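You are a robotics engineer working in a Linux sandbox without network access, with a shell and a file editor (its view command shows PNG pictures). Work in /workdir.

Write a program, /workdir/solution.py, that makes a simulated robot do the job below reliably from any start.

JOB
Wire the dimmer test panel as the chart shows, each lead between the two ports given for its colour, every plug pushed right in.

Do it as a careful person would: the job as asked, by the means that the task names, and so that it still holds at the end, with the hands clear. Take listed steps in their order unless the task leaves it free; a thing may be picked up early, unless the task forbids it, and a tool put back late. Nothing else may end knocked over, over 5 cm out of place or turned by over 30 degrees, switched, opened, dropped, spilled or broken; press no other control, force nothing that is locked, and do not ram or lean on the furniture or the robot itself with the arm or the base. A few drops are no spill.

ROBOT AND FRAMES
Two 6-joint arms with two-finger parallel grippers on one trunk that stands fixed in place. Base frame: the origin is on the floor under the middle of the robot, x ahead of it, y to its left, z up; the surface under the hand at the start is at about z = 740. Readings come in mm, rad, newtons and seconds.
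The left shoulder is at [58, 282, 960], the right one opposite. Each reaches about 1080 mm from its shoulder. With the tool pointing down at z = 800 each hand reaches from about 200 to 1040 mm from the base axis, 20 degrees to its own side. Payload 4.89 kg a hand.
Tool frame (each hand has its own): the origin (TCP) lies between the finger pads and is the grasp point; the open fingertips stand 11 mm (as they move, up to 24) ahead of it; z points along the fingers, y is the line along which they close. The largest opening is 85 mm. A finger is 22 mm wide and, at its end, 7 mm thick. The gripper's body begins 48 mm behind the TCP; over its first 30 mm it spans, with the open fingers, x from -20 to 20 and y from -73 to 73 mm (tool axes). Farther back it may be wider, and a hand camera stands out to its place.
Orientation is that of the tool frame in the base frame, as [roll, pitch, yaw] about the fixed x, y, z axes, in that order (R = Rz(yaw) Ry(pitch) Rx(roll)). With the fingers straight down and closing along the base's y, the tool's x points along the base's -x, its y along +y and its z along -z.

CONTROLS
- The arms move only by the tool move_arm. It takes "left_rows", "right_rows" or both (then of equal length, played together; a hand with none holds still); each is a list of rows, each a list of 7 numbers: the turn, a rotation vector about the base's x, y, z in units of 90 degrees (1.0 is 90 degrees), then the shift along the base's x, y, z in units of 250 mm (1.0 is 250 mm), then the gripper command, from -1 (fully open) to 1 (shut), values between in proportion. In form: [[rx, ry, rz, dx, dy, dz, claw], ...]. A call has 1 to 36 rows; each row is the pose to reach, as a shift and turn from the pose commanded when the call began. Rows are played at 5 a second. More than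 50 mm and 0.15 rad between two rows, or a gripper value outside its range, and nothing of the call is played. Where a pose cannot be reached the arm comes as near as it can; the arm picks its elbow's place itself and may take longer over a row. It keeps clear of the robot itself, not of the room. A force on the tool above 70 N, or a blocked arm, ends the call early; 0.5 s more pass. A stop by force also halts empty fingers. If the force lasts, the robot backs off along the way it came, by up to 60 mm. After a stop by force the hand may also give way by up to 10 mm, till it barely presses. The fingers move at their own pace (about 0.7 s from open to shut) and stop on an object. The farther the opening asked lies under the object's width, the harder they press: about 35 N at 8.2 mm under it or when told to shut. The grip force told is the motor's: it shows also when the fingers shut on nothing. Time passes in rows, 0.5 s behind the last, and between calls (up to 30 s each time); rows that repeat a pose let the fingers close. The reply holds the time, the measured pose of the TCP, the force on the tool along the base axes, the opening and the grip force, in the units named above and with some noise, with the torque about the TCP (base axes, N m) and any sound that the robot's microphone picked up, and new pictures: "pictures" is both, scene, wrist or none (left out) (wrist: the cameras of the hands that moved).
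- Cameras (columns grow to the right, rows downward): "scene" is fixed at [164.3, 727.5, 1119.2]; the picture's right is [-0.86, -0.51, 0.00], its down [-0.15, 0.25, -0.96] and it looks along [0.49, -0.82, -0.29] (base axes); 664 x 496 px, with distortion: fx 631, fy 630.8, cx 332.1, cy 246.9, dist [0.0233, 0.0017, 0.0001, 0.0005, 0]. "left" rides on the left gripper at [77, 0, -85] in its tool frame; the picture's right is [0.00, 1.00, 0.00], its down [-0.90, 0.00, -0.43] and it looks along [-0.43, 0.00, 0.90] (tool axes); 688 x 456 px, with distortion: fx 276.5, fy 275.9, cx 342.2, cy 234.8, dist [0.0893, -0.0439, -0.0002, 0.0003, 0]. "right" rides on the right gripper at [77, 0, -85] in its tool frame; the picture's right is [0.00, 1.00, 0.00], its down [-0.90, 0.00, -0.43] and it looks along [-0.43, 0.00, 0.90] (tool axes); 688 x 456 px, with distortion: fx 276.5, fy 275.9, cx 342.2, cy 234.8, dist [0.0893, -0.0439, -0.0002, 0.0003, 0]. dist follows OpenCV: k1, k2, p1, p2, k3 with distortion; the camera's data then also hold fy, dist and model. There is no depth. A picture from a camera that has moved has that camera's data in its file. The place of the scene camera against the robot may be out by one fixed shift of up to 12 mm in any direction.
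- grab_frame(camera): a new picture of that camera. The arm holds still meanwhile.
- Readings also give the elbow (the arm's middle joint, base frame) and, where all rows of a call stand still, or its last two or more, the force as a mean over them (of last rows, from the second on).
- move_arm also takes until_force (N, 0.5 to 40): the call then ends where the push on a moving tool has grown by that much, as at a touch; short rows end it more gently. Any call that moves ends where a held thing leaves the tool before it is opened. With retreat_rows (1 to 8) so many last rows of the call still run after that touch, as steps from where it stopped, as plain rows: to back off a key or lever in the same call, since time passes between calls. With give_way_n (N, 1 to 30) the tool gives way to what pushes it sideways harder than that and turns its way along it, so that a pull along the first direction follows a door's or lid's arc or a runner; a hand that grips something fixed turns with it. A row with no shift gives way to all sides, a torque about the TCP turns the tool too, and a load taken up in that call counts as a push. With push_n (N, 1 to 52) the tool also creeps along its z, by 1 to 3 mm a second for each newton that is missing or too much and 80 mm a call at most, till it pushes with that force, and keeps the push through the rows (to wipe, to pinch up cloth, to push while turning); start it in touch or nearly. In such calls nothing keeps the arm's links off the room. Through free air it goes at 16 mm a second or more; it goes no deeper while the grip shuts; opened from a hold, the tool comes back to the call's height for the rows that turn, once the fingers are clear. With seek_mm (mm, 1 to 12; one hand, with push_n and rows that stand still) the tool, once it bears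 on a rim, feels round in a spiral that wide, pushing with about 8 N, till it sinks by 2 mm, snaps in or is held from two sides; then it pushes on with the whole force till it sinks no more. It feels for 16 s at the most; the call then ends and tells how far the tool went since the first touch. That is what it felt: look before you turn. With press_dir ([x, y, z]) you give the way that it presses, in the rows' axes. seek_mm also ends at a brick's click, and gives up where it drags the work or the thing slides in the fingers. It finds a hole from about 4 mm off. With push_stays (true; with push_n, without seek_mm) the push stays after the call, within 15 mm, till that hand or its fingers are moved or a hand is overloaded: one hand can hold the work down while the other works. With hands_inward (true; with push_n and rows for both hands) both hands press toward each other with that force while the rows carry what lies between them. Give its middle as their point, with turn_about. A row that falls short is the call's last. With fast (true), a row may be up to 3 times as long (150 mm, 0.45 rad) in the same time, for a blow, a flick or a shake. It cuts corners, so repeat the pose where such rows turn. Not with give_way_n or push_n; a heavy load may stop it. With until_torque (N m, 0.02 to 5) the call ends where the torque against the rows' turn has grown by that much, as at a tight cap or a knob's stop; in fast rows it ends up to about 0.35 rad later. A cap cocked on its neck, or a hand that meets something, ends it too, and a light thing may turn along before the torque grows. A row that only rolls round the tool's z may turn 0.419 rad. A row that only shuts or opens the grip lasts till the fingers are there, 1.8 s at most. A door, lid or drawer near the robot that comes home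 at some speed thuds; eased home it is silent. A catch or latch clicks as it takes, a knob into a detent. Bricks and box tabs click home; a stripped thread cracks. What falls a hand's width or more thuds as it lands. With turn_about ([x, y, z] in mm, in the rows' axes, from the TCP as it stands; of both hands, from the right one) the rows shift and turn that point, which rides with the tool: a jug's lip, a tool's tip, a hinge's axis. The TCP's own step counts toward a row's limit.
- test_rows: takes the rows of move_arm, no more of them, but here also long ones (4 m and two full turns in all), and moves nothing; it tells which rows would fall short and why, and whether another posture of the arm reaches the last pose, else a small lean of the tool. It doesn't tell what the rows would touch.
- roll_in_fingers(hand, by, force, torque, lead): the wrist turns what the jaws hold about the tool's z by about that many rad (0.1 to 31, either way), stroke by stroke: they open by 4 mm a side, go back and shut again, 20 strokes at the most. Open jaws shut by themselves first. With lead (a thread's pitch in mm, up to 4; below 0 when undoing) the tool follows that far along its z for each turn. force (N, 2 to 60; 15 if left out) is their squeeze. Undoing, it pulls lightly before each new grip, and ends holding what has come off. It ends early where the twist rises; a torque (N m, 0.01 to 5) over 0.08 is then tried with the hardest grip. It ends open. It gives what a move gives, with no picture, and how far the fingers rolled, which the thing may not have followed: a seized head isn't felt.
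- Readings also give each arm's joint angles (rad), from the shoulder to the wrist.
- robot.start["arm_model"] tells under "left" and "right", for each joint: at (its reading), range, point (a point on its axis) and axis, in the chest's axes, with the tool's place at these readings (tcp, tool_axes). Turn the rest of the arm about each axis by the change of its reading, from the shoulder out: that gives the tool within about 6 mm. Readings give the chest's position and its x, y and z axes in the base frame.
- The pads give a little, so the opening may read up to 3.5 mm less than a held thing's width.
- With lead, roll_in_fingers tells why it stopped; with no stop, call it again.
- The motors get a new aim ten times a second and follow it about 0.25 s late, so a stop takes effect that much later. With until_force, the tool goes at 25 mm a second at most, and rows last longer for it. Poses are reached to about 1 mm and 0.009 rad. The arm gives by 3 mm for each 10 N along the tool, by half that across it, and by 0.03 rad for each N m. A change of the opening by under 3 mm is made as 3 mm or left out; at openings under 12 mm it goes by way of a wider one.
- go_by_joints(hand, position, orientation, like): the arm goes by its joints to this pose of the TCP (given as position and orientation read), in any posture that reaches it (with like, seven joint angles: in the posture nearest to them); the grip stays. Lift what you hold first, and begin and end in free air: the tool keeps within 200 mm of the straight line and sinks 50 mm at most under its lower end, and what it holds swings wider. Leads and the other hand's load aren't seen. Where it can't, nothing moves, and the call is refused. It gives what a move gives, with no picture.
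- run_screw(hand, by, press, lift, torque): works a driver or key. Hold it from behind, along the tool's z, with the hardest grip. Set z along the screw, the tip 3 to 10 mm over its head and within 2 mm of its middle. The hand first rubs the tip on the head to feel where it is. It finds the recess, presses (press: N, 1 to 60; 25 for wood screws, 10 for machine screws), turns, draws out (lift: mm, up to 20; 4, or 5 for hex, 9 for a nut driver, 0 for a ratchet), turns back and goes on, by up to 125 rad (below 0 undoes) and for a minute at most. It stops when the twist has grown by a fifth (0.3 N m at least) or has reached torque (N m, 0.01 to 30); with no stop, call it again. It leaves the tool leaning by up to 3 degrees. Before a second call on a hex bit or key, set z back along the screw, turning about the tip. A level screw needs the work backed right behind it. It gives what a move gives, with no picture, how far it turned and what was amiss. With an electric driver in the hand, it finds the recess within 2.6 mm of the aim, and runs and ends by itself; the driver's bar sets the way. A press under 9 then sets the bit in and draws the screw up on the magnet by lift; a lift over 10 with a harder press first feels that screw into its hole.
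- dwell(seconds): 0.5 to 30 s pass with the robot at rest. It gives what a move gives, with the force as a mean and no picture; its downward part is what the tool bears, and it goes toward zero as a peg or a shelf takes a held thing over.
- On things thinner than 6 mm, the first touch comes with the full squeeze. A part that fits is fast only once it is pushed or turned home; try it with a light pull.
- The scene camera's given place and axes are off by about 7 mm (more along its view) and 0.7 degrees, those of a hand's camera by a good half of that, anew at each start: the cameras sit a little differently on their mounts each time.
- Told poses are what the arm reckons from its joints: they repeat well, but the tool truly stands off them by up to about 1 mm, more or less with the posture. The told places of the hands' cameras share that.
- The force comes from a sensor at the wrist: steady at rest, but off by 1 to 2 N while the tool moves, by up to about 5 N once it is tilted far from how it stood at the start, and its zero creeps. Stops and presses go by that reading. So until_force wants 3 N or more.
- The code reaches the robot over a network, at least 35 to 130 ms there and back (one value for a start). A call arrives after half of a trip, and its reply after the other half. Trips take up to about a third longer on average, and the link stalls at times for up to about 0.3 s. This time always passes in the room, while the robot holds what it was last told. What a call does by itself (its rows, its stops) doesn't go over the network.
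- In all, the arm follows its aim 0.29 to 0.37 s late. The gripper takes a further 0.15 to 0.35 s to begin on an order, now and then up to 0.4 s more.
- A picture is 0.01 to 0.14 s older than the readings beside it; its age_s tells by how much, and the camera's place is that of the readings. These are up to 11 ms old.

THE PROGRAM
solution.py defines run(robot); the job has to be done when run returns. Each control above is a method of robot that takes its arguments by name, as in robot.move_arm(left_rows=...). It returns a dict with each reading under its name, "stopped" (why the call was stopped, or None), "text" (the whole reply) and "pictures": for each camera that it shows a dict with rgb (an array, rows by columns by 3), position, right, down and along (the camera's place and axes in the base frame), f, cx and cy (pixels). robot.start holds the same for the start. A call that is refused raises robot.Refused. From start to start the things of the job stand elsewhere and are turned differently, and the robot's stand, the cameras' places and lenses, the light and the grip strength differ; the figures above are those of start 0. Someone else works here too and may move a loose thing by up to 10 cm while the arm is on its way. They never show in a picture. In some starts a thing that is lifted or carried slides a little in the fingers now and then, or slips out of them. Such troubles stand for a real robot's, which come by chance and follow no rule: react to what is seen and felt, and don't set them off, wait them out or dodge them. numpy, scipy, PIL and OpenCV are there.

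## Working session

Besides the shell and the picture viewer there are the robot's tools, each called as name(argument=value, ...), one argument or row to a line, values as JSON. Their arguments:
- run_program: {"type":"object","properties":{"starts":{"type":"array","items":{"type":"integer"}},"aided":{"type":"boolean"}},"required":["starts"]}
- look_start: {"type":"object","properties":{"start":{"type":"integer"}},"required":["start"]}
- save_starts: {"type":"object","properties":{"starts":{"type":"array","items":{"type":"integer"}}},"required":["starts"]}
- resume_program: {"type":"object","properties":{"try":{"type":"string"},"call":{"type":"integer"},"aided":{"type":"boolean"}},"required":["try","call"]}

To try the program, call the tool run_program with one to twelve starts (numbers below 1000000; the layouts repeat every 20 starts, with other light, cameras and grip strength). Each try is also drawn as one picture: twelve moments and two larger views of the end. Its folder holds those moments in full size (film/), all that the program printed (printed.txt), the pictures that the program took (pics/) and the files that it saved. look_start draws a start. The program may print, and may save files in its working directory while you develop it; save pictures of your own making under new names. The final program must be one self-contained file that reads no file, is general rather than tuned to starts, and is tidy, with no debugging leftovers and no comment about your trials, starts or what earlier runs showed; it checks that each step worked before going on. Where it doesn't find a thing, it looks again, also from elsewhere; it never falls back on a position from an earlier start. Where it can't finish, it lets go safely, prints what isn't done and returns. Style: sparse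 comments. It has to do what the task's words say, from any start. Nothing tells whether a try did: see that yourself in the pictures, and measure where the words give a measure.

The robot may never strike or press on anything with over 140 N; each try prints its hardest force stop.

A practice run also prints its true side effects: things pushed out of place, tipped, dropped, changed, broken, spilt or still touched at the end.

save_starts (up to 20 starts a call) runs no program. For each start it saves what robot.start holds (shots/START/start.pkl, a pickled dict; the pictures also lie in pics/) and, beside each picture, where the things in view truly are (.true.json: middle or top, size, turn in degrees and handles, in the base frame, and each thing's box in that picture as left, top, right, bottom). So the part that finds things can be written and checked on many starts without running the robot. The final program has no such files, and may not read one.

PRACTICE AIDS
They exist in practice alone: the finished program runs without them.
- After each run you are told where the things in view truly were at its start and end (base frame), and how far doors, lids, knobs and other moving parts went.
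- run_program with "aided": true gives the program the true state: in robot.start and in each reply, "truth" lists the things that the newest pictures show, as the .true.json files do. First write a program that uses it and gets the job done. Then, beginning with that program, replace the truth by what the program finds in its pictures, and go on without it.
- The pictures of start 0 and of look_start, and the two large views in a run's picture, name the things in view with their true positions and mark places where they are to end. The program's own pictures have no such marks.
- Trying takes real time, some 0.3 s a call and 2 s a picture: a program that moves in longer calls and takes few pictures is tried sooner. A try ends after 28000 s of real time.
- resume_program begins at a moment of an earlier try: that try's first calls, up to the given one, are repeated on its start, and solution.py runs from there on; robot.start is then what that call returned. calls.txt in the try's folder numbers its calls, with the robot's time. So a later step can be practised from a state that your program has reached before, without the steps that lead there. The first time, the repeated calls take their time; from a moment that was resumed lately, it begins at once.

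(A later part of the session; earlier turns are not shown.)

```bash
cd /workdir/dev; cat parts/e_job.py
```

```text
def cable_points(a, b):
    """Rough course of the cable between two plugs."""
    t = np.linspace(0, 1, 30)[:, None]
    ends = a.at(-BODY - SLEEVE), b.at(-BODY - SLEEVE)
    for reach in range(20, 260, 10):
        points = ((1 - t) ** 2 * ((1 + 2 * t) * ends[0] - 3 * t * reach * a.axis)
                  + t ** 2 * ((3 - 2 * t) * ends[1] - 3 * (1 - t) * reach * b.axis))
        if np.linalg.norm(np.diff(points, axis=0), axis=1).sum() > CABLE - 2 * SLEEVE:
            break
    return points


def raised(pose, height):
    return np.array([*pose[0][:2], max(pose[0][2], height)]), pose[1]


def backed(pose, distance):
    return pose[0] - distance * pose[1][:, 2], pose[1]


def posed(point, place, axes):
    """The tool pose that puts a point of the tool frame at place."""
    return place - axes @ point, axes


class Bench:
    """What is known of the things on the table, and how the hands move and look among them."""

    def __init__(self, robot):
        self.robot, self.readings = robot, dict(robot.start)
        self.arms = [Arm(robot, hand, self.readings) for hand in HANDS]
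        self.panel = self.print = None
        self.panel_checked = False
        self.seated = {}
        self.loose = {colour: [] for colour in COLOURS}

    def other(self, arm):
        return self.arms[arm is self.arms[0]]

    def nearer_arm(self, point):
        return self.arms[int(point[1] < 0)]

    def standing(self, colour=None):
        return [Plug(self.panel.socket(port), -UP) for port, held in self.seated.items() if colour in (None, held)]

    def room(self, points):
        """Distance to everything hard."""
        if self.panel is None:
            return points[..., 2] - TABLE_Z - 180
        local = self.panel.board.local(points)
        plugs = [segment_distance(points, plug.face, plug.at(-38)) - PLUG_RADIUS for plug in self.standing()]
        return np.min([self.panel.room(points), *(box_distance(local, box) for box in KEEP_OUT), *plugs], 0)

    def cables(self, but=None):
        leads = [(self.standing(colour) + self.loose[colour])[:2] for colour in COLOURS if colour != but]
        return cKDTree(np.vstack([np.zeros((1, 3))] + [cable_points(*ends) for ends in leads if len(ends) == 2]))

    def margins(self, pose, opening, cables):
        """The gripper's distance to hard things and to cables."""
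        points = gripper_points(round(opening)) @ pose[1].T + pose[0]
        return self.room(points).min(), cables.query(points, distance_upper_bound=60)[0].min()

    def reaches(self, arm, poses):
        joints = arm.joints
        for pose in poses:
            joints = arm.solve(pose, joints)
            if joints is None or self.room(arm.links(joints)).min() < LINK_RADIUS:
                return False
        return True

    def way_to(self, arm, goal):
        """Waypoints that take the empty hand to goal over whatever is in the way, or None."""
        cables = self.cables()
        ends = [self.margins(pose, arm.opening, cables) for pose in (arm.aim, goal)]
        wanted = np.min([*ends, (25, 35)], axis=0) - 1.5
        ways = [[goal]] + [[raised(arm.aim, z), raised(goal, z), goal] for z in range(860, 1080, 50)]
        ways.append([raised(arm.aim, 1000), arm.parking, raised(goal, 1000), goal])
        brushing = None
        for way in ways:
            poses = arm.route(way)
            hard, soft = np.min([self.margins(pose, arm.opening, cables) for pose in poses], axis=0) >= wanted
            if hard and self.reaches(arm, poses):
                if soft:
                    return way
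                brushing = way
        return brushing

    def travel(self, arm, goal):
        way = self.way_to(arm, goal)
        if way is None:
            raise Trouble(f"the {arm.name} arm has no free way")
        arm.move(*way)

    def park(self, arm):
        if np.linalg.norm(arm.aim[0] - arm.parking[0]) > 5:
            arm.move(*self.way_to(arm, arm.parking) or (raised(arm.aim, 1000), arm.parking))
        arm.grip(85)

    def look(self, arm):
        picture = self.robot.grab_frame(camera=arm.name)["pictures"][arm.name]
        return View(picture, [(*each.pose, each.opening) for each in self.arms], arm.mount, arm.panel)

    def look_around(self, arm, target, distance):
        """Slanting views of target from three sides, from as near as is safe."""
        self.park(self.other(arm))
        if self.margins(arm.aim, 85, self.cables())[1] < 25:
            arm.move(raised(backed(arm.aim, 40), 960))
        arm.grip(85)
        cables, views = self.cables(), []
        for heading in 180 + arm.side * np.array([-75, 0, 75]):
            for farther, tilt in ((0, -12), (40, -12), (40, 0), (90, -10), (90, 5), (150, 0), (200, 10)):
                pose = camera_pose(target, self.panel.yaw + heading, tilt, distance + farther, -3)
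                if min(self.margins(pose, 85, cables)) > 25 and (way := self.way_to(arm, pose)):
                    arm.move(*way)
                    views.append(self.look(arm))
                    break
        if len(views) < 2:
            raise Trouble("there is no place to look from")
        return views

    def survey_panel(self, arm):
        """Finds the panel, and calibrates the arm's camera on its sockets."""
        self.park(self.other(arm))
        for x, y in ((580, 0), (580, 120), (580, -120), (480, 0), (680, 0), (560, 260), (560, -260)):
            self.travel(arm, (np.array([x, y, 1030.0]), tool_axes(180, 5)))
            if panel := find_panel(self.look(arm)):
                self.panel = panel
                break
        if self.panel is None:
            raise Trouble("the panel isn't to be seen")
        views = []
        for y, swerve, tilt, distance in ((0, 0, 5, 250), (60, 65, 10, 180), (0, 70, -15, 220),
                                          (0, 0, -20, 200), (0, -70, -15, 220), (-60, -65, 10, 180)):
            middle = self.panel.world([0, y, 0])
            self.travel(arm, camera_pose(middle, self.panel.yaw + 180 + swerve, tilt, distance, 8))
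            views.append(self.look(arm))
        arm.mount, arm.panel = calibrate(views, self.panel)
        self.panel, self.print = arm.panel, top_print(views, arm.panel)[0]

    def check_panel(self, views, place):
        """Makes sure that a place on the panel is where it was, if the views show enough of the panel."""
        panel = views[0].panel
        if not self.panel_checked and top_print(views, panel)[1].mean() > 0.4:
            seen, score = follow_panel(views, panel, self.print)
            if score < 0.38 or np.linalg.norm(seen.world(place) - panel.world(place)) > 2.5:
                raise Astray("the panel seems to have moved")

    def refind_panel(self, arm):
        """Finds the panel by its print, since plugs may hide its sockets."""
        self.park(self.other(arm))
        panel = self.panel
        for distance, reach, yaws in ((460, 140, np.arange(-44, 45, 2)), (340, 5, np.arange(-2, 2.1, 0.5))):
            views = []
            for y, tilt in ((50, -5), (0, -20), (-50, -5)):
                self.travel(arm, camera_pose(panel.world([0, y, 0]), panel.yaw + 180, tilt, distance, -5))
                views.append(self.look(arm))
            panel, score = follow_panel(views, panel, self.print, reach, yaws)
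            if score < 0.3:
                raise Trouble("the panel isn't to be seen")
        if np.linalg.norm(panel.world(GRID) - arm.panel.world(GRID), axis=1).max() > 0.8:
            self.panel = arm.panel = panel

    def study_chart(self, arm):
        """The wiring, once two views agree on it."""
        readings = []
        for y, tilt, distance in ((0, -35, 300), (40, -30, 330), (-40, -40, 320), (110, -35, 340), (-110, -35, 340)):
            middle = self.panel.world([265, y, 60])
            self.travel(arm, camera_pose(middle, self.panel.yaw + 180, tilt, distance, 3))
            if wiring := read_chart(self.look(arm), middle, self.panel.yaw):
                if wiring in readings:
                    return wiring
                readings.append(wiring)
        if len(readings) != 1:
            raise Trouble("the chart can't be read")
        return readings[0]

    def spot(self, views, colour, middle, reach):
        found = find_plugs(views, self.panel, colour, middle, reach, self.standing())
        return found[:2 - len(self.standing(colour))]

    def survey_leads(self, arm):
        middle = self.panel.world([25, 250 * arm.side, MAT_LEVEL])
        views = self.look_around(arm, middle, 290)
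        for colour in COLOURS:
            found = self.loose[colour] + self.spot(views, colour, middle, (190, 130))
            self.loose[colour] = sorted(found, key=lambda plug: -plug.score)[:2]

    def locate(self, colour):
        """Finds the loose plugs of a colour afresh; returns the near views that show them."""
        expected = [plug.middle for plug in self.loose[colour]] or [self.panel.origin]
        places = [self.panel.world([x, y, MAT_LEVEL]) for x, y in SEARCH_PLACES]
        places.sort(key=lambda place: np.linalg.norm(place - expected[0]))
        for place in [min(expected, key=lambda point: point[0])] + places:
            for _ in range(3):
                views = self.look_around(self.nearer_arm(place), place, 215)
                self.check_panel(views, (0, 0, 0))
                found = self.spot(views, colour, place, (140, 140))
                if not found:
                    break
                self.loose[colour] = found
                nearest = min((plug.middle for plug in found), key=lambda point: np.linalg.norm(point - place))
                if np.linalg.norm(nearest - place) < 85:
                    return views
                place = nearest
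        raise Awkward(f"the {colour} plug isn't to be found")

    def inspect(self):
        """Strikes from the record each plug that isn't seen standing in its socket; returns their ports."""
        views = []
        for arm in self.arms:
            self.park(self.other(arm))
            arm.grip(85)
            for y, swerve, tilt in ((90, 0, -20), (110, 55, -38), (100, 25, -40), (10, 25, -40), (-80, 25, -40)):
                middle = self.panel.world([0, y * arm.side, 15])
                with suppress(Trouble):
                    self.travel(arm, camera_pose(middle, self.panel.yaw + 180 - swerve * arm.side, tilt, 250, -4))
                    views.append(self.look(arm))
        gone = [port for port, colour in self.seated.items() if rise(views, colour, port)[1] < 0.5]
        for port in gone:
            self.loose[self.seated.pop(port)].append(Plug(self.panel.socket(port) + 6 * UP, compass(180)))
        return gone


class Job(Bench):
    def __init__(self, robot):
        super().__init__(robot)
        self.wiring = {}
        self.home = set()
        self.later = []

    def rested(self, plug):
        """A plug that lies nearly flat, laid exactly on what is under it."""
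        level = {self.panel.surface(plug.at(along)) for along in (PIN, -BODY - SLEEVE)}
        if len(level) == 1 and abs(plug.axis[2]) < 0.12 and plug.middle[2] < min(level) + PLUG_RADIUS + 3:
            return Plug([*plug.face[:2], min(level) + PLUG_RADIUS], plug.axis * (1, 1, 0), plug.score)
        return plug

    @staticmethod
    def grasp_pose(plug, roll, lean, offset):
        """The fingertips end just behind the plug's face, so that it can go right in while it is held."""
        side = turn(np.radians(roll) * plug.axis) @ unit(UP - plug.axis[2] * plug.axis + 1e-6)
        return posed(APEX, plug.at(-3.2) + offset * side, holding_axes(plug.axis, side, lean))

    def plan_grasp(self, arm, colour, plug):
        """(roll, lean, offset, opening) of the best grasp that is clear and in reach, or None."""
        cables, options = self.cables(but=colour), []
        neighbours = [other for plugs in self.loose.values() for other in plugs
                      if np.linalg.norm(other.middle - plug.middle) > 10]
        for roll, lean, opening in itertools.product(range(-180, 180, 15), (50, 42, 56), (26, 19)):
            for offset in (7.5, 8.5, 9.5, 10.5, 12):
                pose = self.grasp_pose(plug, roll, lean, offset)
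                points = np.vstack([gripper_points(width) for width in (12, opening)])
                gaps = self.room(points @ pose[1].T + pose[0]) - 4 * ramp(points[:, 2], 15, -20)
                if not -5 < gaps.min() < 0.7:
                    break
            hard, soft = self.margins(backed(pose, APPROACH), opening, cables)
            if gaps.min() < 0.7 or hard < 5:
                continue
            points = points @ pose[1].T + pose[0]
            beside = min([segment_distance(points, other.tip, other.at(-35)).min() for other in neighbours], default=99)
            heading, swing = swing_twist(pose[1])
            cost = (abs(lean - 50) / 4 + offset / 3 + (26 - opening) / 4 + 2 * np.linalg.norm(swing)
                    + abs(heading % 360 - 180) / 90 + 5 * ramp(beside, 9, 4)
                    + 3 * ramp(min(soft, self.margins(pose, opening, cables)[1]), 20, 0))
            options.append((cost, (roll, lean, offset, opening)))
        for _, grasp in sorted(options)[:30]:
            pose = self.grasp_pose(plug, *grasp[:3])
            above = backed(pose, APPROACH)
            if self.reaches(arm, arm.route([raised(above, 900), above, pose])):
                return grasp
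        return None

    def curl(self, colour, plug):
        """A lead keeps its U shape: 1 if it will bend to the left once this plug is upright, -1 if to the right."""
        return np.sign(sum((other.middle - plug.middle) @ np.cross(plug.axis, UP) for other in self.loose[colour]))

    def pick(self, colour):
        """Takes a loose plug of this colour; returns the arm that holds it and the side to which its lead curls."""
        views = self.locate(colour)
        for seen in sorted(self.loose[colour], key=lambda plug: -plug.score - 0.1 * self.curl(colour, plug)
                           * self.nearer_arm(plug.middle).side):
            plug, arm = self.rested(seen), self.nearer_arm(seen.middle)
            if grasp := self.plan_grasp(arm, colour, plug):
                break
        else:
            raise Awkward(f"the {colour} plug can't be taken as it lies")
        self.park(self.other(arm))
        arm.grip(grasp[3])
        self.travel(arm, backed(self.grasp_pose(plug, *grasp[:3]), APPROACH))
        view = self.look(arm)
        if fit_plug([view], self.panel, colour, plug, free_moves(plug, 0.7, 0.04), fine=False).score < 0.45:
            raise Trouble(f"the {colour} plug has moved")
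        plug = self.rested(fit_plug(views + [view, view], self.panel, colour, plug, free_moves(plug, 1.5, 0.1)))
        position, axes = pose = self.grasp_pose(plug, *grasp[:3])
        pose = position + UP * np.clip(0.7 - self.margins(pose, 12, self.cables())[0], 0, 3), axes
        arm.move(backed(pose, 30), pose, step=12)
        arm.take(plug)
        curl = self.curl(colour, seen)
        self.loose[colour].remove(seen)
        return arm, curl

    def lane(self, arm, port):
        """The heading from which this hand has the most room at a port."""
        socket, cables, options = self.panel.socket(port), self.cables(), []
        plugs = [plug for plug in self.standing() if np.linalg.norm(plug.face - socket) > 1]
        shape = np.vstack([gripper_points(12), gripper_points(22), np.linspace((-5, 0, 12), (19, 0, 42), 6)])
        for swerve in range(-80, 81, 10):
            heading = self.panel.yaw + 180 + swerve
            poses = [posed(APEX, socket + ahead * compass(heading) + height * UP, tool_axes(heading, -52))
                     for ahead, height in ((90, 38), (65, 28), (45, 28), (25, 28), (0, 26), (9, 4))]
            points = np.vstack([shape @ axes.T + position for position, axes in poses])
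            hard = min([segment_distance(points, plug.face, plug.at(-38)).min() for plug in plugs], default=99)
            cost = abs(swerve) / 30 + 20 * ramp(hard - PLUG_RADIUS, 10, -6) + ramp(cables.query(points)[0].min(), 15, 0)
            options.append((cost, heading, poses))
        options.sort(key=lambda option: option[0])
        for _, heading, poses in options:
            if self.reaches(arm, arm.route([raised(arm.aim, 950), raised(poses[0], 950), *poses])):
                return heading
        return options[0][1]

    def unplug(self, port):
        """Draws a plug out again, so that its lead can be laid anew; returns the arm that holds it."""
        arm = self.nearer_arm(self.panel.socket(port))
        heading = self.lane(arm, port)
        plug = Plug(arm.panel.socket(port), -UP)
        pose = posed(APEX, plug.at(-3.5) + 7.5 * compass(heading), tool_axes(heading, -50))
        self.park(self.other(arm))
        arm.grip(24)
        self.travel(arm, backed(pose, 90))
        self.home.discard(port)
        arm.move(backed(pose, 25), step=12)
        arm.move(pose, step=5)
        arm.take(plug)
        arm.move((pose[0] + 30 * UP, pose[1]), step=3)
        del self.seated[port]
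        return arm

    def showing_axes(self, arm):
        """Axes that show the held plug's flank to the other hand, which looks down a little from the side."""
        heading = self.panel.yaw + 180 - SHOW_SWERVE * arm.side
        return turn(np.radians(SHOW_ROLL) * arm.side * compass(heading)) @ tool_axes(heading, -arm.lean)

    def carry(self, arm, colour, station):
        """Brings the held plug to the station, by a way that leaves the lead's other end clear of the panel."""
        x, y, _ = self.panel.local(arm.held.placed(*arm.aim).tip)
        goal, side = self.panel.local(station)[1], arm.side
        if self.standing(colour):
            way = [(x, y, 45), (np.clip(x, -170, -115), y, 45)]
        elif side * y > 180 and x > -130:
            way = [(x, side * 250, 85), (-270, side * 250, 85), (-250, goal + 30 * side, 70)]
        else:
            way = [(x - 30, y, 290), (-200, goal + 230 * side, 290), (-260, goal + 30 * side, 70)]
        level, showing = tool_axes(swing_twist(arm.aim[1])[0], 0), self.showing_axes(arm)
        goals = [posed(arm.held.tip, self.panel.world(place), level) for place in way]
        goals.append(posed(arm.held.tip, station + self.panel.axes @ (-30, 0, 35), showing))
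        arm.move((arm.aim[0] + 25 * UP, arm.aim[1]), *goals, posed(arm.held.tip, station, showing), step=24)

    def trail(self, arm, colour, port):
        """Reckons where the lead's other end lies once this one is in its port."""
        socket = self.panel.socket(port)
        away = compass(self.panel.yaw + 180 - 62 * arm.side)
        place = socket + 170 * away + (MAT_LEVEL + 10) * UP
        self.loose[colour] = [] if len(self.standing(colour)) == 2 else [Plug(place, away - 0.5 * UP)]

    def measure(self, arm, colour, port):
        """Finds how the plug sits in the fingers, with the other hand's camera."""
        watcher, guess = self.other(arm), arm.held.placed(*arm.pose)
        heading = self.panel.yaw + 180 + (90 - SHOW_SWERVE) * arm.side
        pose = camera_pose(guess.face, heading, SHOW_ROLL + LENS_ANGLE - 90, 225)
        away = pose[0] + 90 * compass(heading, 50), pose[1]
        self.travel(watcher, away)
        watcher.move(pose)
        view = self.look(watcher)
        watcher.move(away, watcher.parking)
        self.check_panel([view], GRID[PORTS.index(port)])
        position, axes = arm.pose
        freedom = np.array([[*2.5 * axes[:, 0], 0, 0, 0], [*2.5 * axes[:, 2], 0, 0, 0], [0, 0, 0, *0.15 * axes[:, 1]]])
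        starts = [turn(angle * axes[:, 1]) @ guess.axis for angle in (0, -0.35, 0.35)]
        plug = max((fit_plug([view], self.panel, colour, Plug(guess.at(-18) + 18 * axis, axis), freedom, held=True)
                    for axis in starts), key=lambda fit: fit.score)
        if plug.score < 0.4:
            raise Trouble(f"the {colour} plug isn't to be seen in the fingers")
        arm.hold(plug.relative(watcher.panel.origin, watcher.panel.axes).placed(arm.panel.origin, arm.panel.axes))
        if not 30 < arm.lean < 63 or (arm.held.tip - APEX) @ arm.held.axis < 11:
            raise Trouble(f"the {colour} plug has slid in the fingers")

    def press(self, arm, point, floor, limit, rest):
        """Goes down till a point of the tool is at floor or the push reaches limit; returns height and push."""
        for _ in range(25):
            height = (arm.pose[0] + arm.pose[1] @ point - arm.panel.origin)[2]
            push = arm.force[2] - rest
            if height < floor or push > limit:
                return height, push
            step = np.clip(min(0.42 * (limit - push) + 0.6, 1.6 * (height - floor) + 0.6), 1, 6)
            arm.nudge(-step * UP)
        raise Trouble("the push meets nothing firm")

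    def insert(self, arm, port, heading, offsets):
        """Pushes the held plug into a port; returns whether it went home, or None if it only met the rim."""
        tip, socket, ahead = arm.held.tip, arm.panel.socket(port), compass(heading)
        axes, across = tool_axes(heading, -arm.lean), compass(heading + 90)
        clear = socket + 14 * UP
        before = posed(tip, clear + 85 * ahead + 10 * UP, axes)
        arm.move(before, step=20)
        arm.move(posed(tip, clear, axes), step=12)
        for x, y in offsets:
            over = posed(tip, socket + x * ahead + y * across + 2.5 * UP, axes)
            arm.move(over, step=4, settle=3)
            arm.aim_at(over)
            rest, arm.sounds = arm.force[2], ""
            if self.press(arm, tip, -3.2, 10, rest)[0] < -2.2:
                floor = max((axes @ (tip - APEX))[2] + 0.5, -PIN - 2)
                height, push = self.press(arm, tip, floor, 21, rest)
                return "snap" in arm.sounds and push > 21 and abs(height + PIN) < 1.3
            arm.move(over, step=3)
        arm.move(posed(tip, clear, axes), before, step=15)
        return None

    def push_home(self, arm, port, heading):
        """Presses on the plug's shoulder; the height of the fingertips tells whether it is home."""
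        socket, axes = arm.panel.socket(port), tool_axes(heading, -45)
        arm.move(posed(APEX, socket + 42 * UP, axes), step=8)
        arm.grip(7)
        arm.move(posed(APEX, socket + 39 * UP, axes), step=3, settle=3)
        rest = arm.force[2]
        for limit in (26, 36, 48):
            height, _ = self.press(arm, APEX, SHOULDER - 3, limit, rest)
            if height < SHOULDER + 0.7:
                break
        arm.move(posed(APEX, socket + 38 * UP, axes), step=5)
        arm.grip(22)
        return abs(height - SHOULDER) < 1.6

    def withdraw(self, arm, heading):
        position, axes = backed(arm.aim, 30)
        arm.move((position, axes), (position + 55 * compass(heading, 20), axes), step=15)

    def plug_in(self, arm, colour, port):
        heading = self.lane(arm, port)
        y = np.clip(self.panel.local(self.panel.socket(port) + 85 * compass(heading))[1], -150, 150)
        for anchor in self.standing(colour):
            y = np.clip(y, *self.panel.local(anchor.face)[1] + np.array([-190, 190]))
        station = self.panel.world([-108, y, 0])
        self.carry(arm, colour, station)
        for offsets in ([(0, 0)], [(0, 0), (2, 0), (-2, 0)], [(0, 0), (0, 2), (0, -2), (3.5, 0), (-3.5, 0)]):
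            self.measure(arm, colour, port)
            home = self.insert(arm, port, heading, offsets)
            if home is not None:
                break
            arm.move(posed(arm.held.tip, station, self.showing_axes(arm)), step=20)
        else:
            raise Astray(f"the {colour} plug doesn't find its socket")
        arm.release(22)
        self.seated[port] = colour
        self.trail(arm, colour, port)
        self.panel_checked = False
        self.withdraw(arm, heading)
        self.look(arm)
        if home or len(self.standing(colour)) == 2:
            self.home.add(port)
            if not home:
                self.later.append(port)
            return
        if self.push_home(arm, port, heading):
            self.home.add(port)
        self.withdraw(arm, heading)
        self.look(arm)

    def press_again(self, port):
        arm = self.nearer_arm(self.panel.socket(port))
        heading = self.lane(arm, port)
        self.park(self.other(arm))
        arm.grip(22)
        self.travel(arm, posed(APEX, arm.panel.socket(port) + 42 * UP + 80 * compass(heading, 15), tool_axes(heading, -45)))
        if self.push_home(arm, port, heading):
            self.home.add(port)
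        self.withdraw(arm, heading)
        self.look(arm)

    def let_go(self, arm, colour):
        """Lays a plug that is still held on the table before the panel, and takes the hand up."""
        arm.aim = arm.pose
        held, arm.held = arm.held, None
        if held:
            x, y, z = self.panel.local(held.placed(*arm.aim).tip)
            if arm.opening > 9.5:
                level = tool_axes(self.panel.yaw + 180, 0)
                y = np.mean([y] + [self.panel.local(plug.face)[1] for plug in self.standing(colour)])
                with suppress(Trouble):
                    arm.move((arm.aim[0] + max(30 - z, 0) * UP, arm.aim[1]), step=6)
                    arm.move(posed(held.tip, self.panel.world([-150, y, 30]), arm.aim[1]), step=15)
                    arm.move(*(posed(held.tip, self.panel.world([-200, y, z]), level) for z in (30, TABLE_LEVEL + 9)), step=15)
                x = -185
            self.loose[colour].insert(0, Plug(self.panel.world([x, y, MAT_LEVEL]), compass(180, -20)))
        if arm.opening < 22:
            arm.grip(26)
        if self.margins(arm.aim, arm.opening, self.cables())[0] < 120:
            arm.move(backed(arm.aim, 45), step=10)
            arm.move(raised(arm.aim, 900), step=25)

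    def recover(self, colour):
        for arm in sorted(self.arms, key=lambda arm: bool(arm.held)):
            with suppress(Trouble):
                self.let_go(arm, colour)
            with suppress(Trouble):
                self.park(arm)

    def advance(self, colour, ports):
        """One go at getting a plug of this colour home in one of these ports."""
        port = ports[0]
        if port in self.seated and port not in self.inspect():
            return self.press_again(port)
        try:
            arm, curl = self.pick(colour)
            port = max(ports, key=lambda port: curl * port[1])
        except Awkward:
            port = next((port for port, held in self.seated.items() if held == colour), None)
            if port is None:
                raise
            arm = self.unplug(port)
        self.plug_in(arm, colour, port)

    def wire(self, colour):
        for _ in range(10):
            ports = [port for port in self.wiring[colour] if port not in self.home]
            if not ports or self.readings["clock"] > PATIENCE:
                return
            try:
                self.advance(colour, sorted(ports, key=lambda port: port not in self.seated))
            except Trouble as trouble:
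                print(f"Trying again: {trouble}.")
                self.recover(colour)
                if isinstance(trouble, Astray):
                    self.panel_checked = True
                    for arm in self.arms:
                        with suppress(Trouble):
                            self.refind_panel(arm)

    def order(self):
        """The leads in the order that keeps a back socket's lane free and drags the fewest over others."""
        places = {colour: self.panel.local(plugs[0].middle) for colour, plugs in self.loose.items() if plugs}

        def crowding(colours):
            filled, cost = set(), 0
            for colour in colours:
                near_end = 0 if places.get(colour, UP)[1] > 0 else 4
                for row, column in self.wiring[colour]:
                    if row == 1 and (0, column) in filled:
                        cost += 10 if column == near_end else 20 if column in (0, 4) else 40
                    filled.add((row, column))
            pairs = itertools.combinations([places[colour] for colour in colours if colour in places], 2)
            return cost + sum(a[1] * b[1] > 0 and b[0] < a[0] for a, b in pairs)

        return min(itertools.permutations(self.wiring), key=crowding)

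    def retry(self, step, arm):
        for _ in range(2):
            with suppress(Trouble):
                return step(arm)
        return step(arm)

    def work(self):
        for arm in self.arms:
            self.retry(self.survey_panel, arm)
            self.wiring = self.wiring or self.retry(self.study_chart, arm)
            with suppress(Trouble):
                self.survey_leads(arm)
        order = self.order()
        for _ in range(3):
            for colour in order:
                self.wire(colour)
            self.home -= set(self.inspect())
            for port in self.later:
                self.press_again(port)
            if self.later:
                self.inspect()
            break
            if len(self.home) == len(PORTS):
                break


def run(robot):
    job = Job(robot)
    try:
        job.work()
    except Trouble as trouble:
        print(f"Giving up: {trouble}.")
    job.recover(None)
    undone = [colour for colour in COLOURS if not job.home >= set(job.wiring.get(colour, PORTS))]
    print(f"Not wired: {', '.join(undone)}." if undone else "All leads are wired as the chart shows.")
```

```bash
cd /workdir/dev; cat h4.py; cat parts/rec.py; cat load.py; cat build.sh; cat sm.py; ls; ls ../runs
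```

```text
exec(open('h2.py').read().split("if __name__")[0])
H=np.arange(-3,9,0.25)
def feats(view,port):
    socket=view.panel.socket(port); dx,dy,_=view.position-socket; facing=np.degrees(np.arctan2(dy,dx))
    out=[]
    for level,angles,r in ((0,(-35,0,35),6),(BODY,(-125,125),6),(BODY,(-30,0,30),6)):
        rim=np.array([r*compass(facing+a) for a in angles])
        pts=socket+rim+(level+H[:,None,None]+np.array([1,-1])[:,None,None,None])*UP
        px=view.project(pts); above,below=view.sample(view.rgb,px); ok=view.sample(view.clear,px).min((0,1))>.99
        d=(above-below)/(view.sample(view.rgb,px).mean()+30)
        e=np.linalg.norm(d,axis=-1) if len(angles)==2 else np.maximum(d.max(-1),0)
        out.append((np.sqrt(e+.01)*ok).mean(1)*250/np.linalg.norm(view.position-socket))
    return np.array(out)
def shares(views,colour,port):
    heights=np.array([(2,3.5,5),(14,18,22)]); o=[]
    for view in views:
        px=view.project(view.panel.socket(port)+heights[...,None]*UP)
        if view.sample(view.clear,px).min()>.99: o.append(view.sample(view.likeness[colour],px).mean(1).min())
    return o
if __name__=='__main__':
    res={}; cache={}; D=[]
    for R,kind,idx,port in cases(sys.argv[1]):
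        if (R.dir,idx[0]) not in cache: cache={(R.dir,idx[0]):[R.view(i) for i in idx]}
        views=cache[R.dir,idx[0]]; z=true_rise(R,idx+[idx[-1]+1][:len(R.log)-idx[-1]-1]+list(range(idx[0]-1,0,-1)),port)
        D.append(dict(kind=kind,port=port,colour=W[port],z=z,F=sum(feats(v,port) for v in views),sh=shares(views,W[port],port)))
    pickle.dump(D,open('hf.pkl','wb'))
    for kind in ('insp','near'):
      for c in COLOURS:
        for lab,sel in (('home',lambda z:z<1),('proud',lambda z:1<z<9)):
            d=[x for x in D if x['kind']==kind and x['colour']==c and sel(x['z'])]
            if d:
                e=np.array([[H[np.argmax(f)]-x['z'] for f in (*x['F'],x['F'].sum(0))] for x in d]); print(kind,c,lab,len(d),'min',e.min(0),'max',e.max(0),'share',np.min([np.median(x['sh'] or [-1]) for x in d]).round(2))
    for x in D:
        if x['z']>9: print(x['kind'],x['colour'],np.round(x['sh'],1),H[np.argmax(x['F'].sum(0))])


import pickle as _pk, time as _tm, sys as _sys, traceback as _tb
np.set_printoptions(precision=1, suppress=True, linewidth=220)
_F = open('log.txt', 'w')
def _log(*a): print(*a, file=_F, flush=True)
class _Rec:
    def __init__(s, robot):
        s._r = robot; s.start = robot.start; s.Refused = robot.Refused; s.state = dict(robot.start); s.log = []; s.t0 = _tm.time(); s.notes = []; s.calls = 0; s.truth = None; s.trace = []
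    def move_arm(s, **kw):
        r = s._r.move_arm(**kw); s.state.update(r); s.calls += 1
        s.trace.append({k: v for k, v in r.items() if k.startswith(('left', 'right', 'clock'))})
        if r['stopped']: _log('   [stop]', r['clock'], r['stopped'][:130])
        for l in r['text'].split('\n'):
            if 'heard' in l: _log('   [%s]' % l[:80], r['clock'])
        if _sys._getframe(3).f_code.co_name == 'press':
            h = 'left' if 'left_rows' in kw else 'right'
            _log('      p', r[h + '_position'], r[h + '_wrist_force'], r[h + '_grip_width'])
        return r
    def grab_frame(s, camera):
        r = s._r.grab_frame(camera=camera); p = r['pictures'][camera]; s.calls += 1
        f = _sys._getframe(1); names = []
        while f and len(names) < 12:
            if f.f_code.co_name != 'w': names.append(f.f_code.co_name)
            f = f.f_back
        s.log.append(dict(cam=camera, pic={k: v for k, v in p.items() if k != 'rgb'}, state={k: v for k, v in s.state.items() if k.startswith(('left', 'right', 'clock'))}, truth=r.get('truth'), by=names[1:4]))
        s.truth = r.get('truth')
        return r
    def __getattr__(s, k): return getattr(s._r, k)
    def note(s, kind, **kw): s.notes.append(dict(kind=kind, n=len(s.log), clock=s.state['clock'], **kw))
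    def save(s):
        _pk.dump(dict(log=s.log, notes=s.notes, trace=s.trace), open('rec.pkl', 'wb')); _log('real time', round(_tm.time() - s.t0), 'cpu', round(_tm.process_time()))
def _pl(p, truth=None, colour=None):
    c = p.at(-6); o = f"{c} h{np.degrees(np.arctan2(p.axis[1], p.axis[0])):.0f} t{np.degrees(np.arccos(-p.axis[2])):.0f} s{p.score:.2f}"
    T = [t for t in truth or [] if t['name'] == f'{colour} test plug']
    if T:
        t = min(T, key=lambda t: np.linalg.norm(c - t['centre'])); o += f" err{c - t['centre']} T{t.get('tilt')}"
    return o
def _short(x):
    if isinstance(x, Arm): return x.name
    if isinstance(x, Plug): return _pl(x)
    if isinstance(x, (list, tuple)): return '(' + ','.join(_short(v) for v in x) + ')' if not any(isinstance(v, View) for v in x) else 'views'
    if isinstance(x, float): return f'{x:.1f}'
    return 'fn' if callable(x) else str(x)
def _wrap(name):
    f = getattr(Job, name)
    def w(self, *a, **k):
        R = self.robot; n = len(R.log); c0 = R.calls
        try: out = f(self, *a, **k)
        except Trouble as e:
            _log(f"{R.state['clock']:.0f}s c{c0}-{R.calls} p{n}-{len(R.log)} {name}{_short(a)} TROUBLE {e}")
            if name == 'measure' and a[0].held: _log('   held', a[0].held.tip, round(a[0].lean, 1))
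            raise
        if name not in ('spot', 'advance') or name == 'spot' and a[3][0] < 150: _log(f"{R.state['clock']:.0f}s c{c0}-{R.calls} p{n}-{len(R.log)} {name}{_short(a)} -> {_short(out) if name != 'spot' else len(out)}")
        if name in ('survey_panel', 'refind_panel'):
            R.note('cal', hand=a[0].name, mount=a[0].mount, origin=self.panel.origin, yaw=self.panel.yaw); _log('   ', self.panel.origin.round(2).tolist(), round(self.panel.yaw, 2))
        if name == 'spot':
            R.note('spot', count=len(a[0]), colour=a[1], middle=a[2], reach=a[3], seated=dict(self.seated))
            for p in out: _log('    ', a[1], _pl(p, R.truth, a[1]))
            if not out and a[3][0] < 150: _log('     truth', [(t['centre'], t.get('tilt')) for t in R.truth or [] if t['name'] == a[1] + ' test plug'])
        if name == 'inspect': R.note('inspect', seated=dict(self.seated), gone=out)
        if name == 'pick' and out: _log('   held', out[0].held.tip, round(out[0].lean, 1), 'w', out[0].opening); R.note('pick', colour=a[0], face=out[0].held.face, axis=out[0].held.axis)
        if name in ('plug_in', 'press_again'): R.note(name, port=a[-1])
        if name == 'measure':
            h = a[0].held; _log('   held', h.tip, round(a[0].lean, 1), _pl(h.placed(*a[0].pose), R.truth, a[1])); R.note('measure', hand=a[0].name, colour=a[1], face=h.face, axis=h.axis)
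        return out
    setattr(Job, name, w)
for _n in 'survey_panel refind_panel study_chart spot plan_grasp pick carry measure lane press insert push_home plug_in order let_go recover inspect unplug press_again advance'.split():
    if hasattr(Job, _n): _wrap(_n)
PATIENCE = 1300
_run = run
def run(robot):
    rec = _Rec(robot)
    try: _run(rec)
    except Exception as e: _log(_tb.format_exc()); print('EXC', repr(e))
    finally: rec.save()
import pickle,glob,json,time,os,sys
_d=os.path.dirname(os.path.abspath('/workdir/dev/load.py'))
for _p in ['a_base','b_view','c_plug','d_arm','e_job']:
    if os.path.exists(f'{_d}/parts/{_p}.py'): exec(compile(open(f'{_d}/parts/{_p}.py').read(),f'{_d}/parts/{_p}.py','exec'))
sys.path.insert(0,_d)
from mont import mont
np.set_printoptions(precision=2, suppress=True, linewidth=220)
def grippers(s): return [(np.array(s[h+'_position']),Rotation.from_euler('xyz',s[h+'_orientation']).as_matrix(),s[h+'_grip_width']) for h in HANDS]
class Run:
    def __init__(s,name):
        s.dir=glob.glob(f'/workdir/runs/{name}')[0]; d=pickle.load(open(s.dir+'/rec.pkl','rb')); s.log,s.notes=d['log'],d['notes']
        s.files=sorted([f for f in glob.glob(s.dir+'/pics/*.png') if not os.path.basename(f).startswith('000')],key=lambda f:int(os.path.basename(f).split('_')[0]))
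        s.mount={h:np.zeros(6) for h in HANDS}; s.panel=None; s.panels={}
        for n in s.notes:
            if n['kind']=='cal': s.mount[n['hand']]=n['mount']; s.panel=Panel(n['origin'],n['yaw']); s.panels.setdefault(n['hand'],s.panel)
    def view(s,i):
        l=s.log[i]; p=dict(l['pic']); p['rgb']=cv2.imread(s.files[i])[:,:,::-1].copy()
        return View(p,grippers(l['state']),s.mount[l['cam']],s.panels.get(l['cam']))
class FakeRobot: start=pickle.load(open('/workdir/shots/0/start.pkl','rb'))
def draw(view,plugs,centre=None,half=45,zoom=4,mask=False):
    c=view.project(centre if centre is not None else plugs[0].middle); x0,y0=np.round(c-half).astype(int)
    M=np.float32([[zoom,0,(-x0+.5)*zoom-.5],[0,zoom,(-y0+.5)*zoom-.5]])
    src=view.rgb if not mask else view.rgb+(1-view.clear[...,None])*np.float32([30,0,30])
    im=cv2.warpAffine(np.clip(src,0,255).astype(np.uint8)[:,:,::-1],M,(2*half*zoom,)*2,flags=cv2.INTER_CUBIC)
    for p in plugs:
        pts=view.project(outline(view,p.face[None],p.axis[None],np.vstack([PAINTED,BARE]))[0][0])
        for q in pts: cv2.circle(im,tuple(np.round((M@[*q,1])*8).astype(int).tolist()),10,(255,0,255),-1,cv2.LINE_AA,3)
    return im
def tplugs(truth,colour): return [t for t in truth if t['name']==colour+' test plug']
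def report(p,truth,colour):
    c=p.at(-6); T=tplugs(truth,colour); t=min(T,key=lambda t:np.linalg.norm(c-t['centre'])) if T else None
    return f"{colour} sc {p.score:.2f} c {c.round(1)} head {np.degrees(np.arctan2(p.axis[1],p.axis[0])):.1f} tilt {np.degrees(np.arccos(-p.axis[2])):.1f}"+(f" | err {(c-t['centre']).round(1)} true tilt {t.get('tilt')}" if t else '')
cd /workdir/dev/parts; cat a_base.py b_view.py c_plug.py d_arm.py e_job.py > /workdir/dev/final.py
if [ "$1" = final ]; then cp /workdir/dev/final.py /workdir/solution.py; else cat /workdir/dev/final.py $@ rec.py > /workdir/solution.py; fi
python3 -m py_compile /workdir/solution.py; rm -rf /workdir/__pycache__
import re,sys,glob
for r in sorted(glob.glob('/workdir/runs/'+sys.argv[1])):
    print('==',r.split('/')[-1]); seq=[]; presses=[]; verbose=len(sys.argv)>2
    for l in open(r+'/log.txt'):
        m=re.match(r'\s+p \[([-\d.]+), ([-\d.]+), ([-\d.]+)\] \[([-\d.]+), ([-\d.]+), ([-\d.]+)\]',l)
        if m: seq.append(f"{float(m[3])-800:.1f}/{float(m[6]):.0f}")
        if 'snap' in l: seq.append('SNAP')
        m=re.search(r'press\(.*\) -> \((.*)\)',l)
        if m: presses.append(m[1])
        m=re.search(r'^(\d+s c[\d-]+).* (insert|push_home)\((\w+),(\(\d,\d\)).* -> (\w+)',l)
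        if m:
            if verbose or m[5]!='True' or m[2]!='insert': print(m[1],m[2][:4],m[3][0],m[4],m[5][0],presses[-1:],' '.join(seq[-5:]))
            seq=[]; presses=[]
        elif re.search(r'TROUBLE|stop\]|thud|inspect|refind|unplug|reseat|Error|real time',l) and not re.search(r' (advance|plug_in)\(',l): print(l.rstrip()[:150])
build.sh
c0.npy
cs.py
e1.py
e2.py
e3.py
e4.py
e5.py
e6.py
e7.py
e8.py
e9.py
final.py
geo0.py
gm.py
h0.py
h1.py
h2.py
h3.py
h4.py
hdata.pkl
hf.pkl
lib0.py
load.py
mock.py
mont.py
p1.py
p2.py
parts
parts_v9
sm.py
t1.py
t2.py
t3.py
tr.py
zt.py
002_start0
003_start0
004_start0
005_start0
006_start0
007_start0
007_start10
007_start15
007_start17
007_start19
007_start3
008_start0
009_start1
009_start10
009_start15
009_start17
009_start19
009_start3
010_start10
011_start10
012_start10
012_start17
012_start19
012_start3
```

```bash
cd /workdir/dev; cat mock.py; cat h2.py; cat zt.py; cat tr.py
```

```text
import sys,pickle,os
os.makedirs('/tmp/m'+sys.argv[1],exist_ok=True); os.chdir('/tmp/m'+sys.argv[1])
exec(open('/workdir/solution.py').read())
seed=int(sys.argv[1]); P=float(sys.argv[2]); rng=np.random.default_rng(seed)
PAN=Panel((598,3,785),0) if seed%2==0 else Panel((648,-47,785),0)
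class Mock:
    class Refused(Exception): pass
    def __init__(s):
        s.start=pickle.load(open('/workdir/shots/0/start.pkl','rb')); s.st={k:v for k,v in s.start.items() if k.startswith(('left','right','clock'))}
        s.arm={h:Arm(s,h,s.st) for h in HANDS}; s.aim={h:s.arm[h].pose for h in HANDS}
    def grab_frame(s,camera): return dict(pictures={camera:s.start['pictures'][camera]})
    def move_arm(s,**kw):
        (k,rows),=kw.items(); h=k[:-5]; a=s.arm[h]; p0,R0=s.aim[h]; prev=(p0,R0); j=a.joints; assert len(rows)<=36; text=''; stop=None
        for r in rows:
            pose=(p0+np.array(r[3:6])*250,turn(np.array(r[:3])*np.pi/2)@R0)
            assert np.linalg.norm(pose[0]-prev[0])<=50 and np.linalg.norm(turn_between(prev[1],pose[1]))<=.15,(np.linalg.norm(pose[0]-prev[0]),np.linalg.norm(turn_between(prev[1],pose[1])))
            jj=a.solve(pose,j)
            if jj is None: _log('!!! NO IK',h,pose[0],swing_twist(pose[1]))
            else:
                j=jj
                if JOB.panel:
                    m=JOB.margins(pose,a.opening,JOB.cables())[0]; l=JOB.room(a.links(j)).min()
                    if (m<-1 and not sys._getframe(3).f_code.co_name in('push_home','grip','release') and not sys._getframe(4).f_code.co_name in('press','push_home')) or l<50: _log('!!! CLOSE',h,pose[0],round(m),round(l),[sys._getframe(i).f_code.co_name for i in (3,4,5)])
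            prev=pose
        s.aim[h]=pose; p=pose[0].copy(); f=0; me=JOB.arms[HANDS.index(h)]
        w=(1-r[6])*42.5
        if w<1: w=12.2 if rng.random()>P/2 else 0
        if me.held and s.st[h+'_grip_width']<14 and r[6]==1: w=12.2 if rng.random()>P/25 and s.st[h+'_grip_width']>1 else 0
        if sys._getframe(4).f_code.co_name=='press':
            if me.held:
                z=(p+pose[1]@me.held.tip)[2]-785; floor=-14 if RIM[0]==0 else 0
                if z<-12 and floor<0 and rng.random()>P: text='heard: snap'
            else: z=(p+pose[1]@APEX)[2]-785; floor=25.3 if RIM[1]==0 else 10
            if z<floor: f=(floor-z)/.43; p[2]+=floor-z
        else: RIM[:]=rng.random(2)<[P*2,P]
        s.st.update({h+'_position':p.round(1).tolist(),h+'_orientation':Rotation.from_matrix(pose[1]).as_euler('xyz').tolist(),h+'_joint angles':np.insert(j,2,0).tolist(),h+'_grip_width':w,h+'_grasp_force':35*(w<13),h+'_wrist_force':[0,0,f],'clock':s.st['clock']+len(rows)*.2+.6})
        return dict(s.st,stopped=stop,text=text)
RIM=[0,0]
find_panel=lambda v:PAN
calibrate=lambda v,p:(np.zeros(6),PAN)
read_chart=lambda *a:{'black': [(0, 1), (1, 0)], 'red': [(0, 0), (1, 2)], 'blue': [(0, 4), (1, 3)], 'yellow': [(0, 2), (1, 4)], 'white': [(0, 3), (1, 1)]}
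H={'black':(-96,-52,205),'white':(4,48,205),'yellow':(104,148,205),'red':(-56,-12,-205),'blue':(64,108,-205)}
def find_plugs(views,panel,colour,middle,reach,seated):
    if JOB.standing(colour) or (colour in TOUCHED):
        if rng.random()<P: return []
        c=PAN.local(JOB.loose[colour][0].middle if JOB.loose[colour] else middle)[:2]+rng.normal(0,15,2); el=rng.uniform(0,70); ax=compass(np.degrees(np.arctan2(c[1]*.5,c[0]))+rng.normal(0,30),-el)
        w=PAN.world([*c,0]); w[2]=PAN.surface(w)+max(6*np.cos(np.radians(el)),14*np.sin(np.radians(el))+1); return [Plug(w,ax,1)]
    a,b,y=H[colour]
    if reach[0]<150: TOUCHED.add(colour)
    return [p for p in [Plug(PAN.world([x,y,-28]),[0,-np.sign(y),0],1) for x in (a,b)] if (np.abs(p.middle-middle)[:2]<reach).all()]
TOUCHED=set()
fit_plug=lambda views,panel,colour,g,*a,**k:Plug(g.face,g.axis,1 if rng.random()>P/3 else 0) if not k.get('held') else Plug(*(lambda a:(a.held.placed(*a.pose).face,a.held.placed(*a.pose).axis))([a for a in JOB.arms if a.held][0]),1 if rng.random()>P*2 else 0)
rise=lambda *a:(3.0*(rng.random()<P/4),1.0*(rng.random()>P/8))
top_print=lambda *a:(None,np.ones(1))
follow_panel=lambda v,p,*a:(p,1.0*(rng.random()>P/8))
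_init=Job.__init__
def init(s,r):
    global JOB; JOB=s; _init(s,r)
Job.__init__=init
run(Mock())
exec(open('load.py').read())
np.set_printoptions(precision=1)
W={(0,1):'black',(1,0):'black',(0,0):'red',(1,2):'red',(0,4):'blue',(1,3):'blue',(0,2):'yellow',(1,4):'yellow',(0,3):'white',(1,1):'white'}
def true_rise(R,idx,port):
    s=R.panel.socket(port)
    for i in idx:
        T=[t for t in tplugs(R.log[i]['truth'] or [],W[port]) if np.linalg.norm((t['centre']-s)[:2])<8]
        if T: return (T[0]['centre'][2]-791) if T[0].get('tilt',0)<6 else 99
def cases(pat='012*'):
    for name in sorted(glob.glob('/workdir/runs/'+pat)):
        R=Run(os.path.basename(name)); R.panels={n['hand']:Panel(n['origin'],n['yaw']) for n in R.notes[::-1] if n['kind']=='cal'}; prev=0
        for n in R.notes:
            if n['kind'] in('plug_in','press_again'):
                i=n['n']-1
                while R.log[i]['by'][0]==n['kind']:
                    yield R,'near',[i],n['port']
                    i-=1
                    if n['kind']=='press_again': break
            if n['kind']=='inspect':
                idx=[i for i in range(n['n']-10,n['n']) if R.log[i]['by'][0]=='inspect']
                for port in PORTS: yield R,'insp',idx,port
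if __name__=='__main__':
    res={}; cache={}
    for R,kind,idx,port in cases():
        if (R.dir,idx[0]) not in cache: cache={(R.dir,idx[0]):[R.view(i) for i in idx]}
        views=cache[R.dir,idx[0]]; z=true_rise(R,idx+[idx[-1]+1][:len(R.log)-idx[-1]-1]+list(range(idx[0]-1,0,-1)),port); h,c=rise(views,W[port],port)
        res.setdefault((kind,W[port],port),[]).append(f"{z:.0f}:{h:.1f}/{c:.2f}")
    for k,v in sorted(res.items()): print(*k,' '.join(v))
import pickle,numpy as np,sys,glob
d=pickle.load(open('/workdir/runs/'+sys.argv[1]+'/rec.pkl','rb')); last=None
for i,l in enumerate(d['log']):
    if i<int(sys.argv[3]): continue
    T=sorted((t['centre'],t.get('tilt')) for t in l['truth'] or [] if t['name']==sys.argv[2]+' test plug')
    if T and T!=last: print(i,round(l['state']['clock']),l['cam'][0],l['by'][0],T)
    last=T or last
import pickle,numpy as np,sys
np.set_printoptions(precision=1,suppress=True,linewidth=200)
d=pickle.load(open('/workdir/runs/'+sys.argv[1]+'/rec.pkl','rb')); h=sys.argv[2]
for t in d['trace']:
    if float(sys.argv[3])<t['clock']<float(sys.argv[4]): print(t['clock'],t[h+'_position'],np.degrees(t[h+'_orientation']),t[h+'_wrist_force'],t[h+'_grip_width'],t[h+'_grasp_force'])
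```

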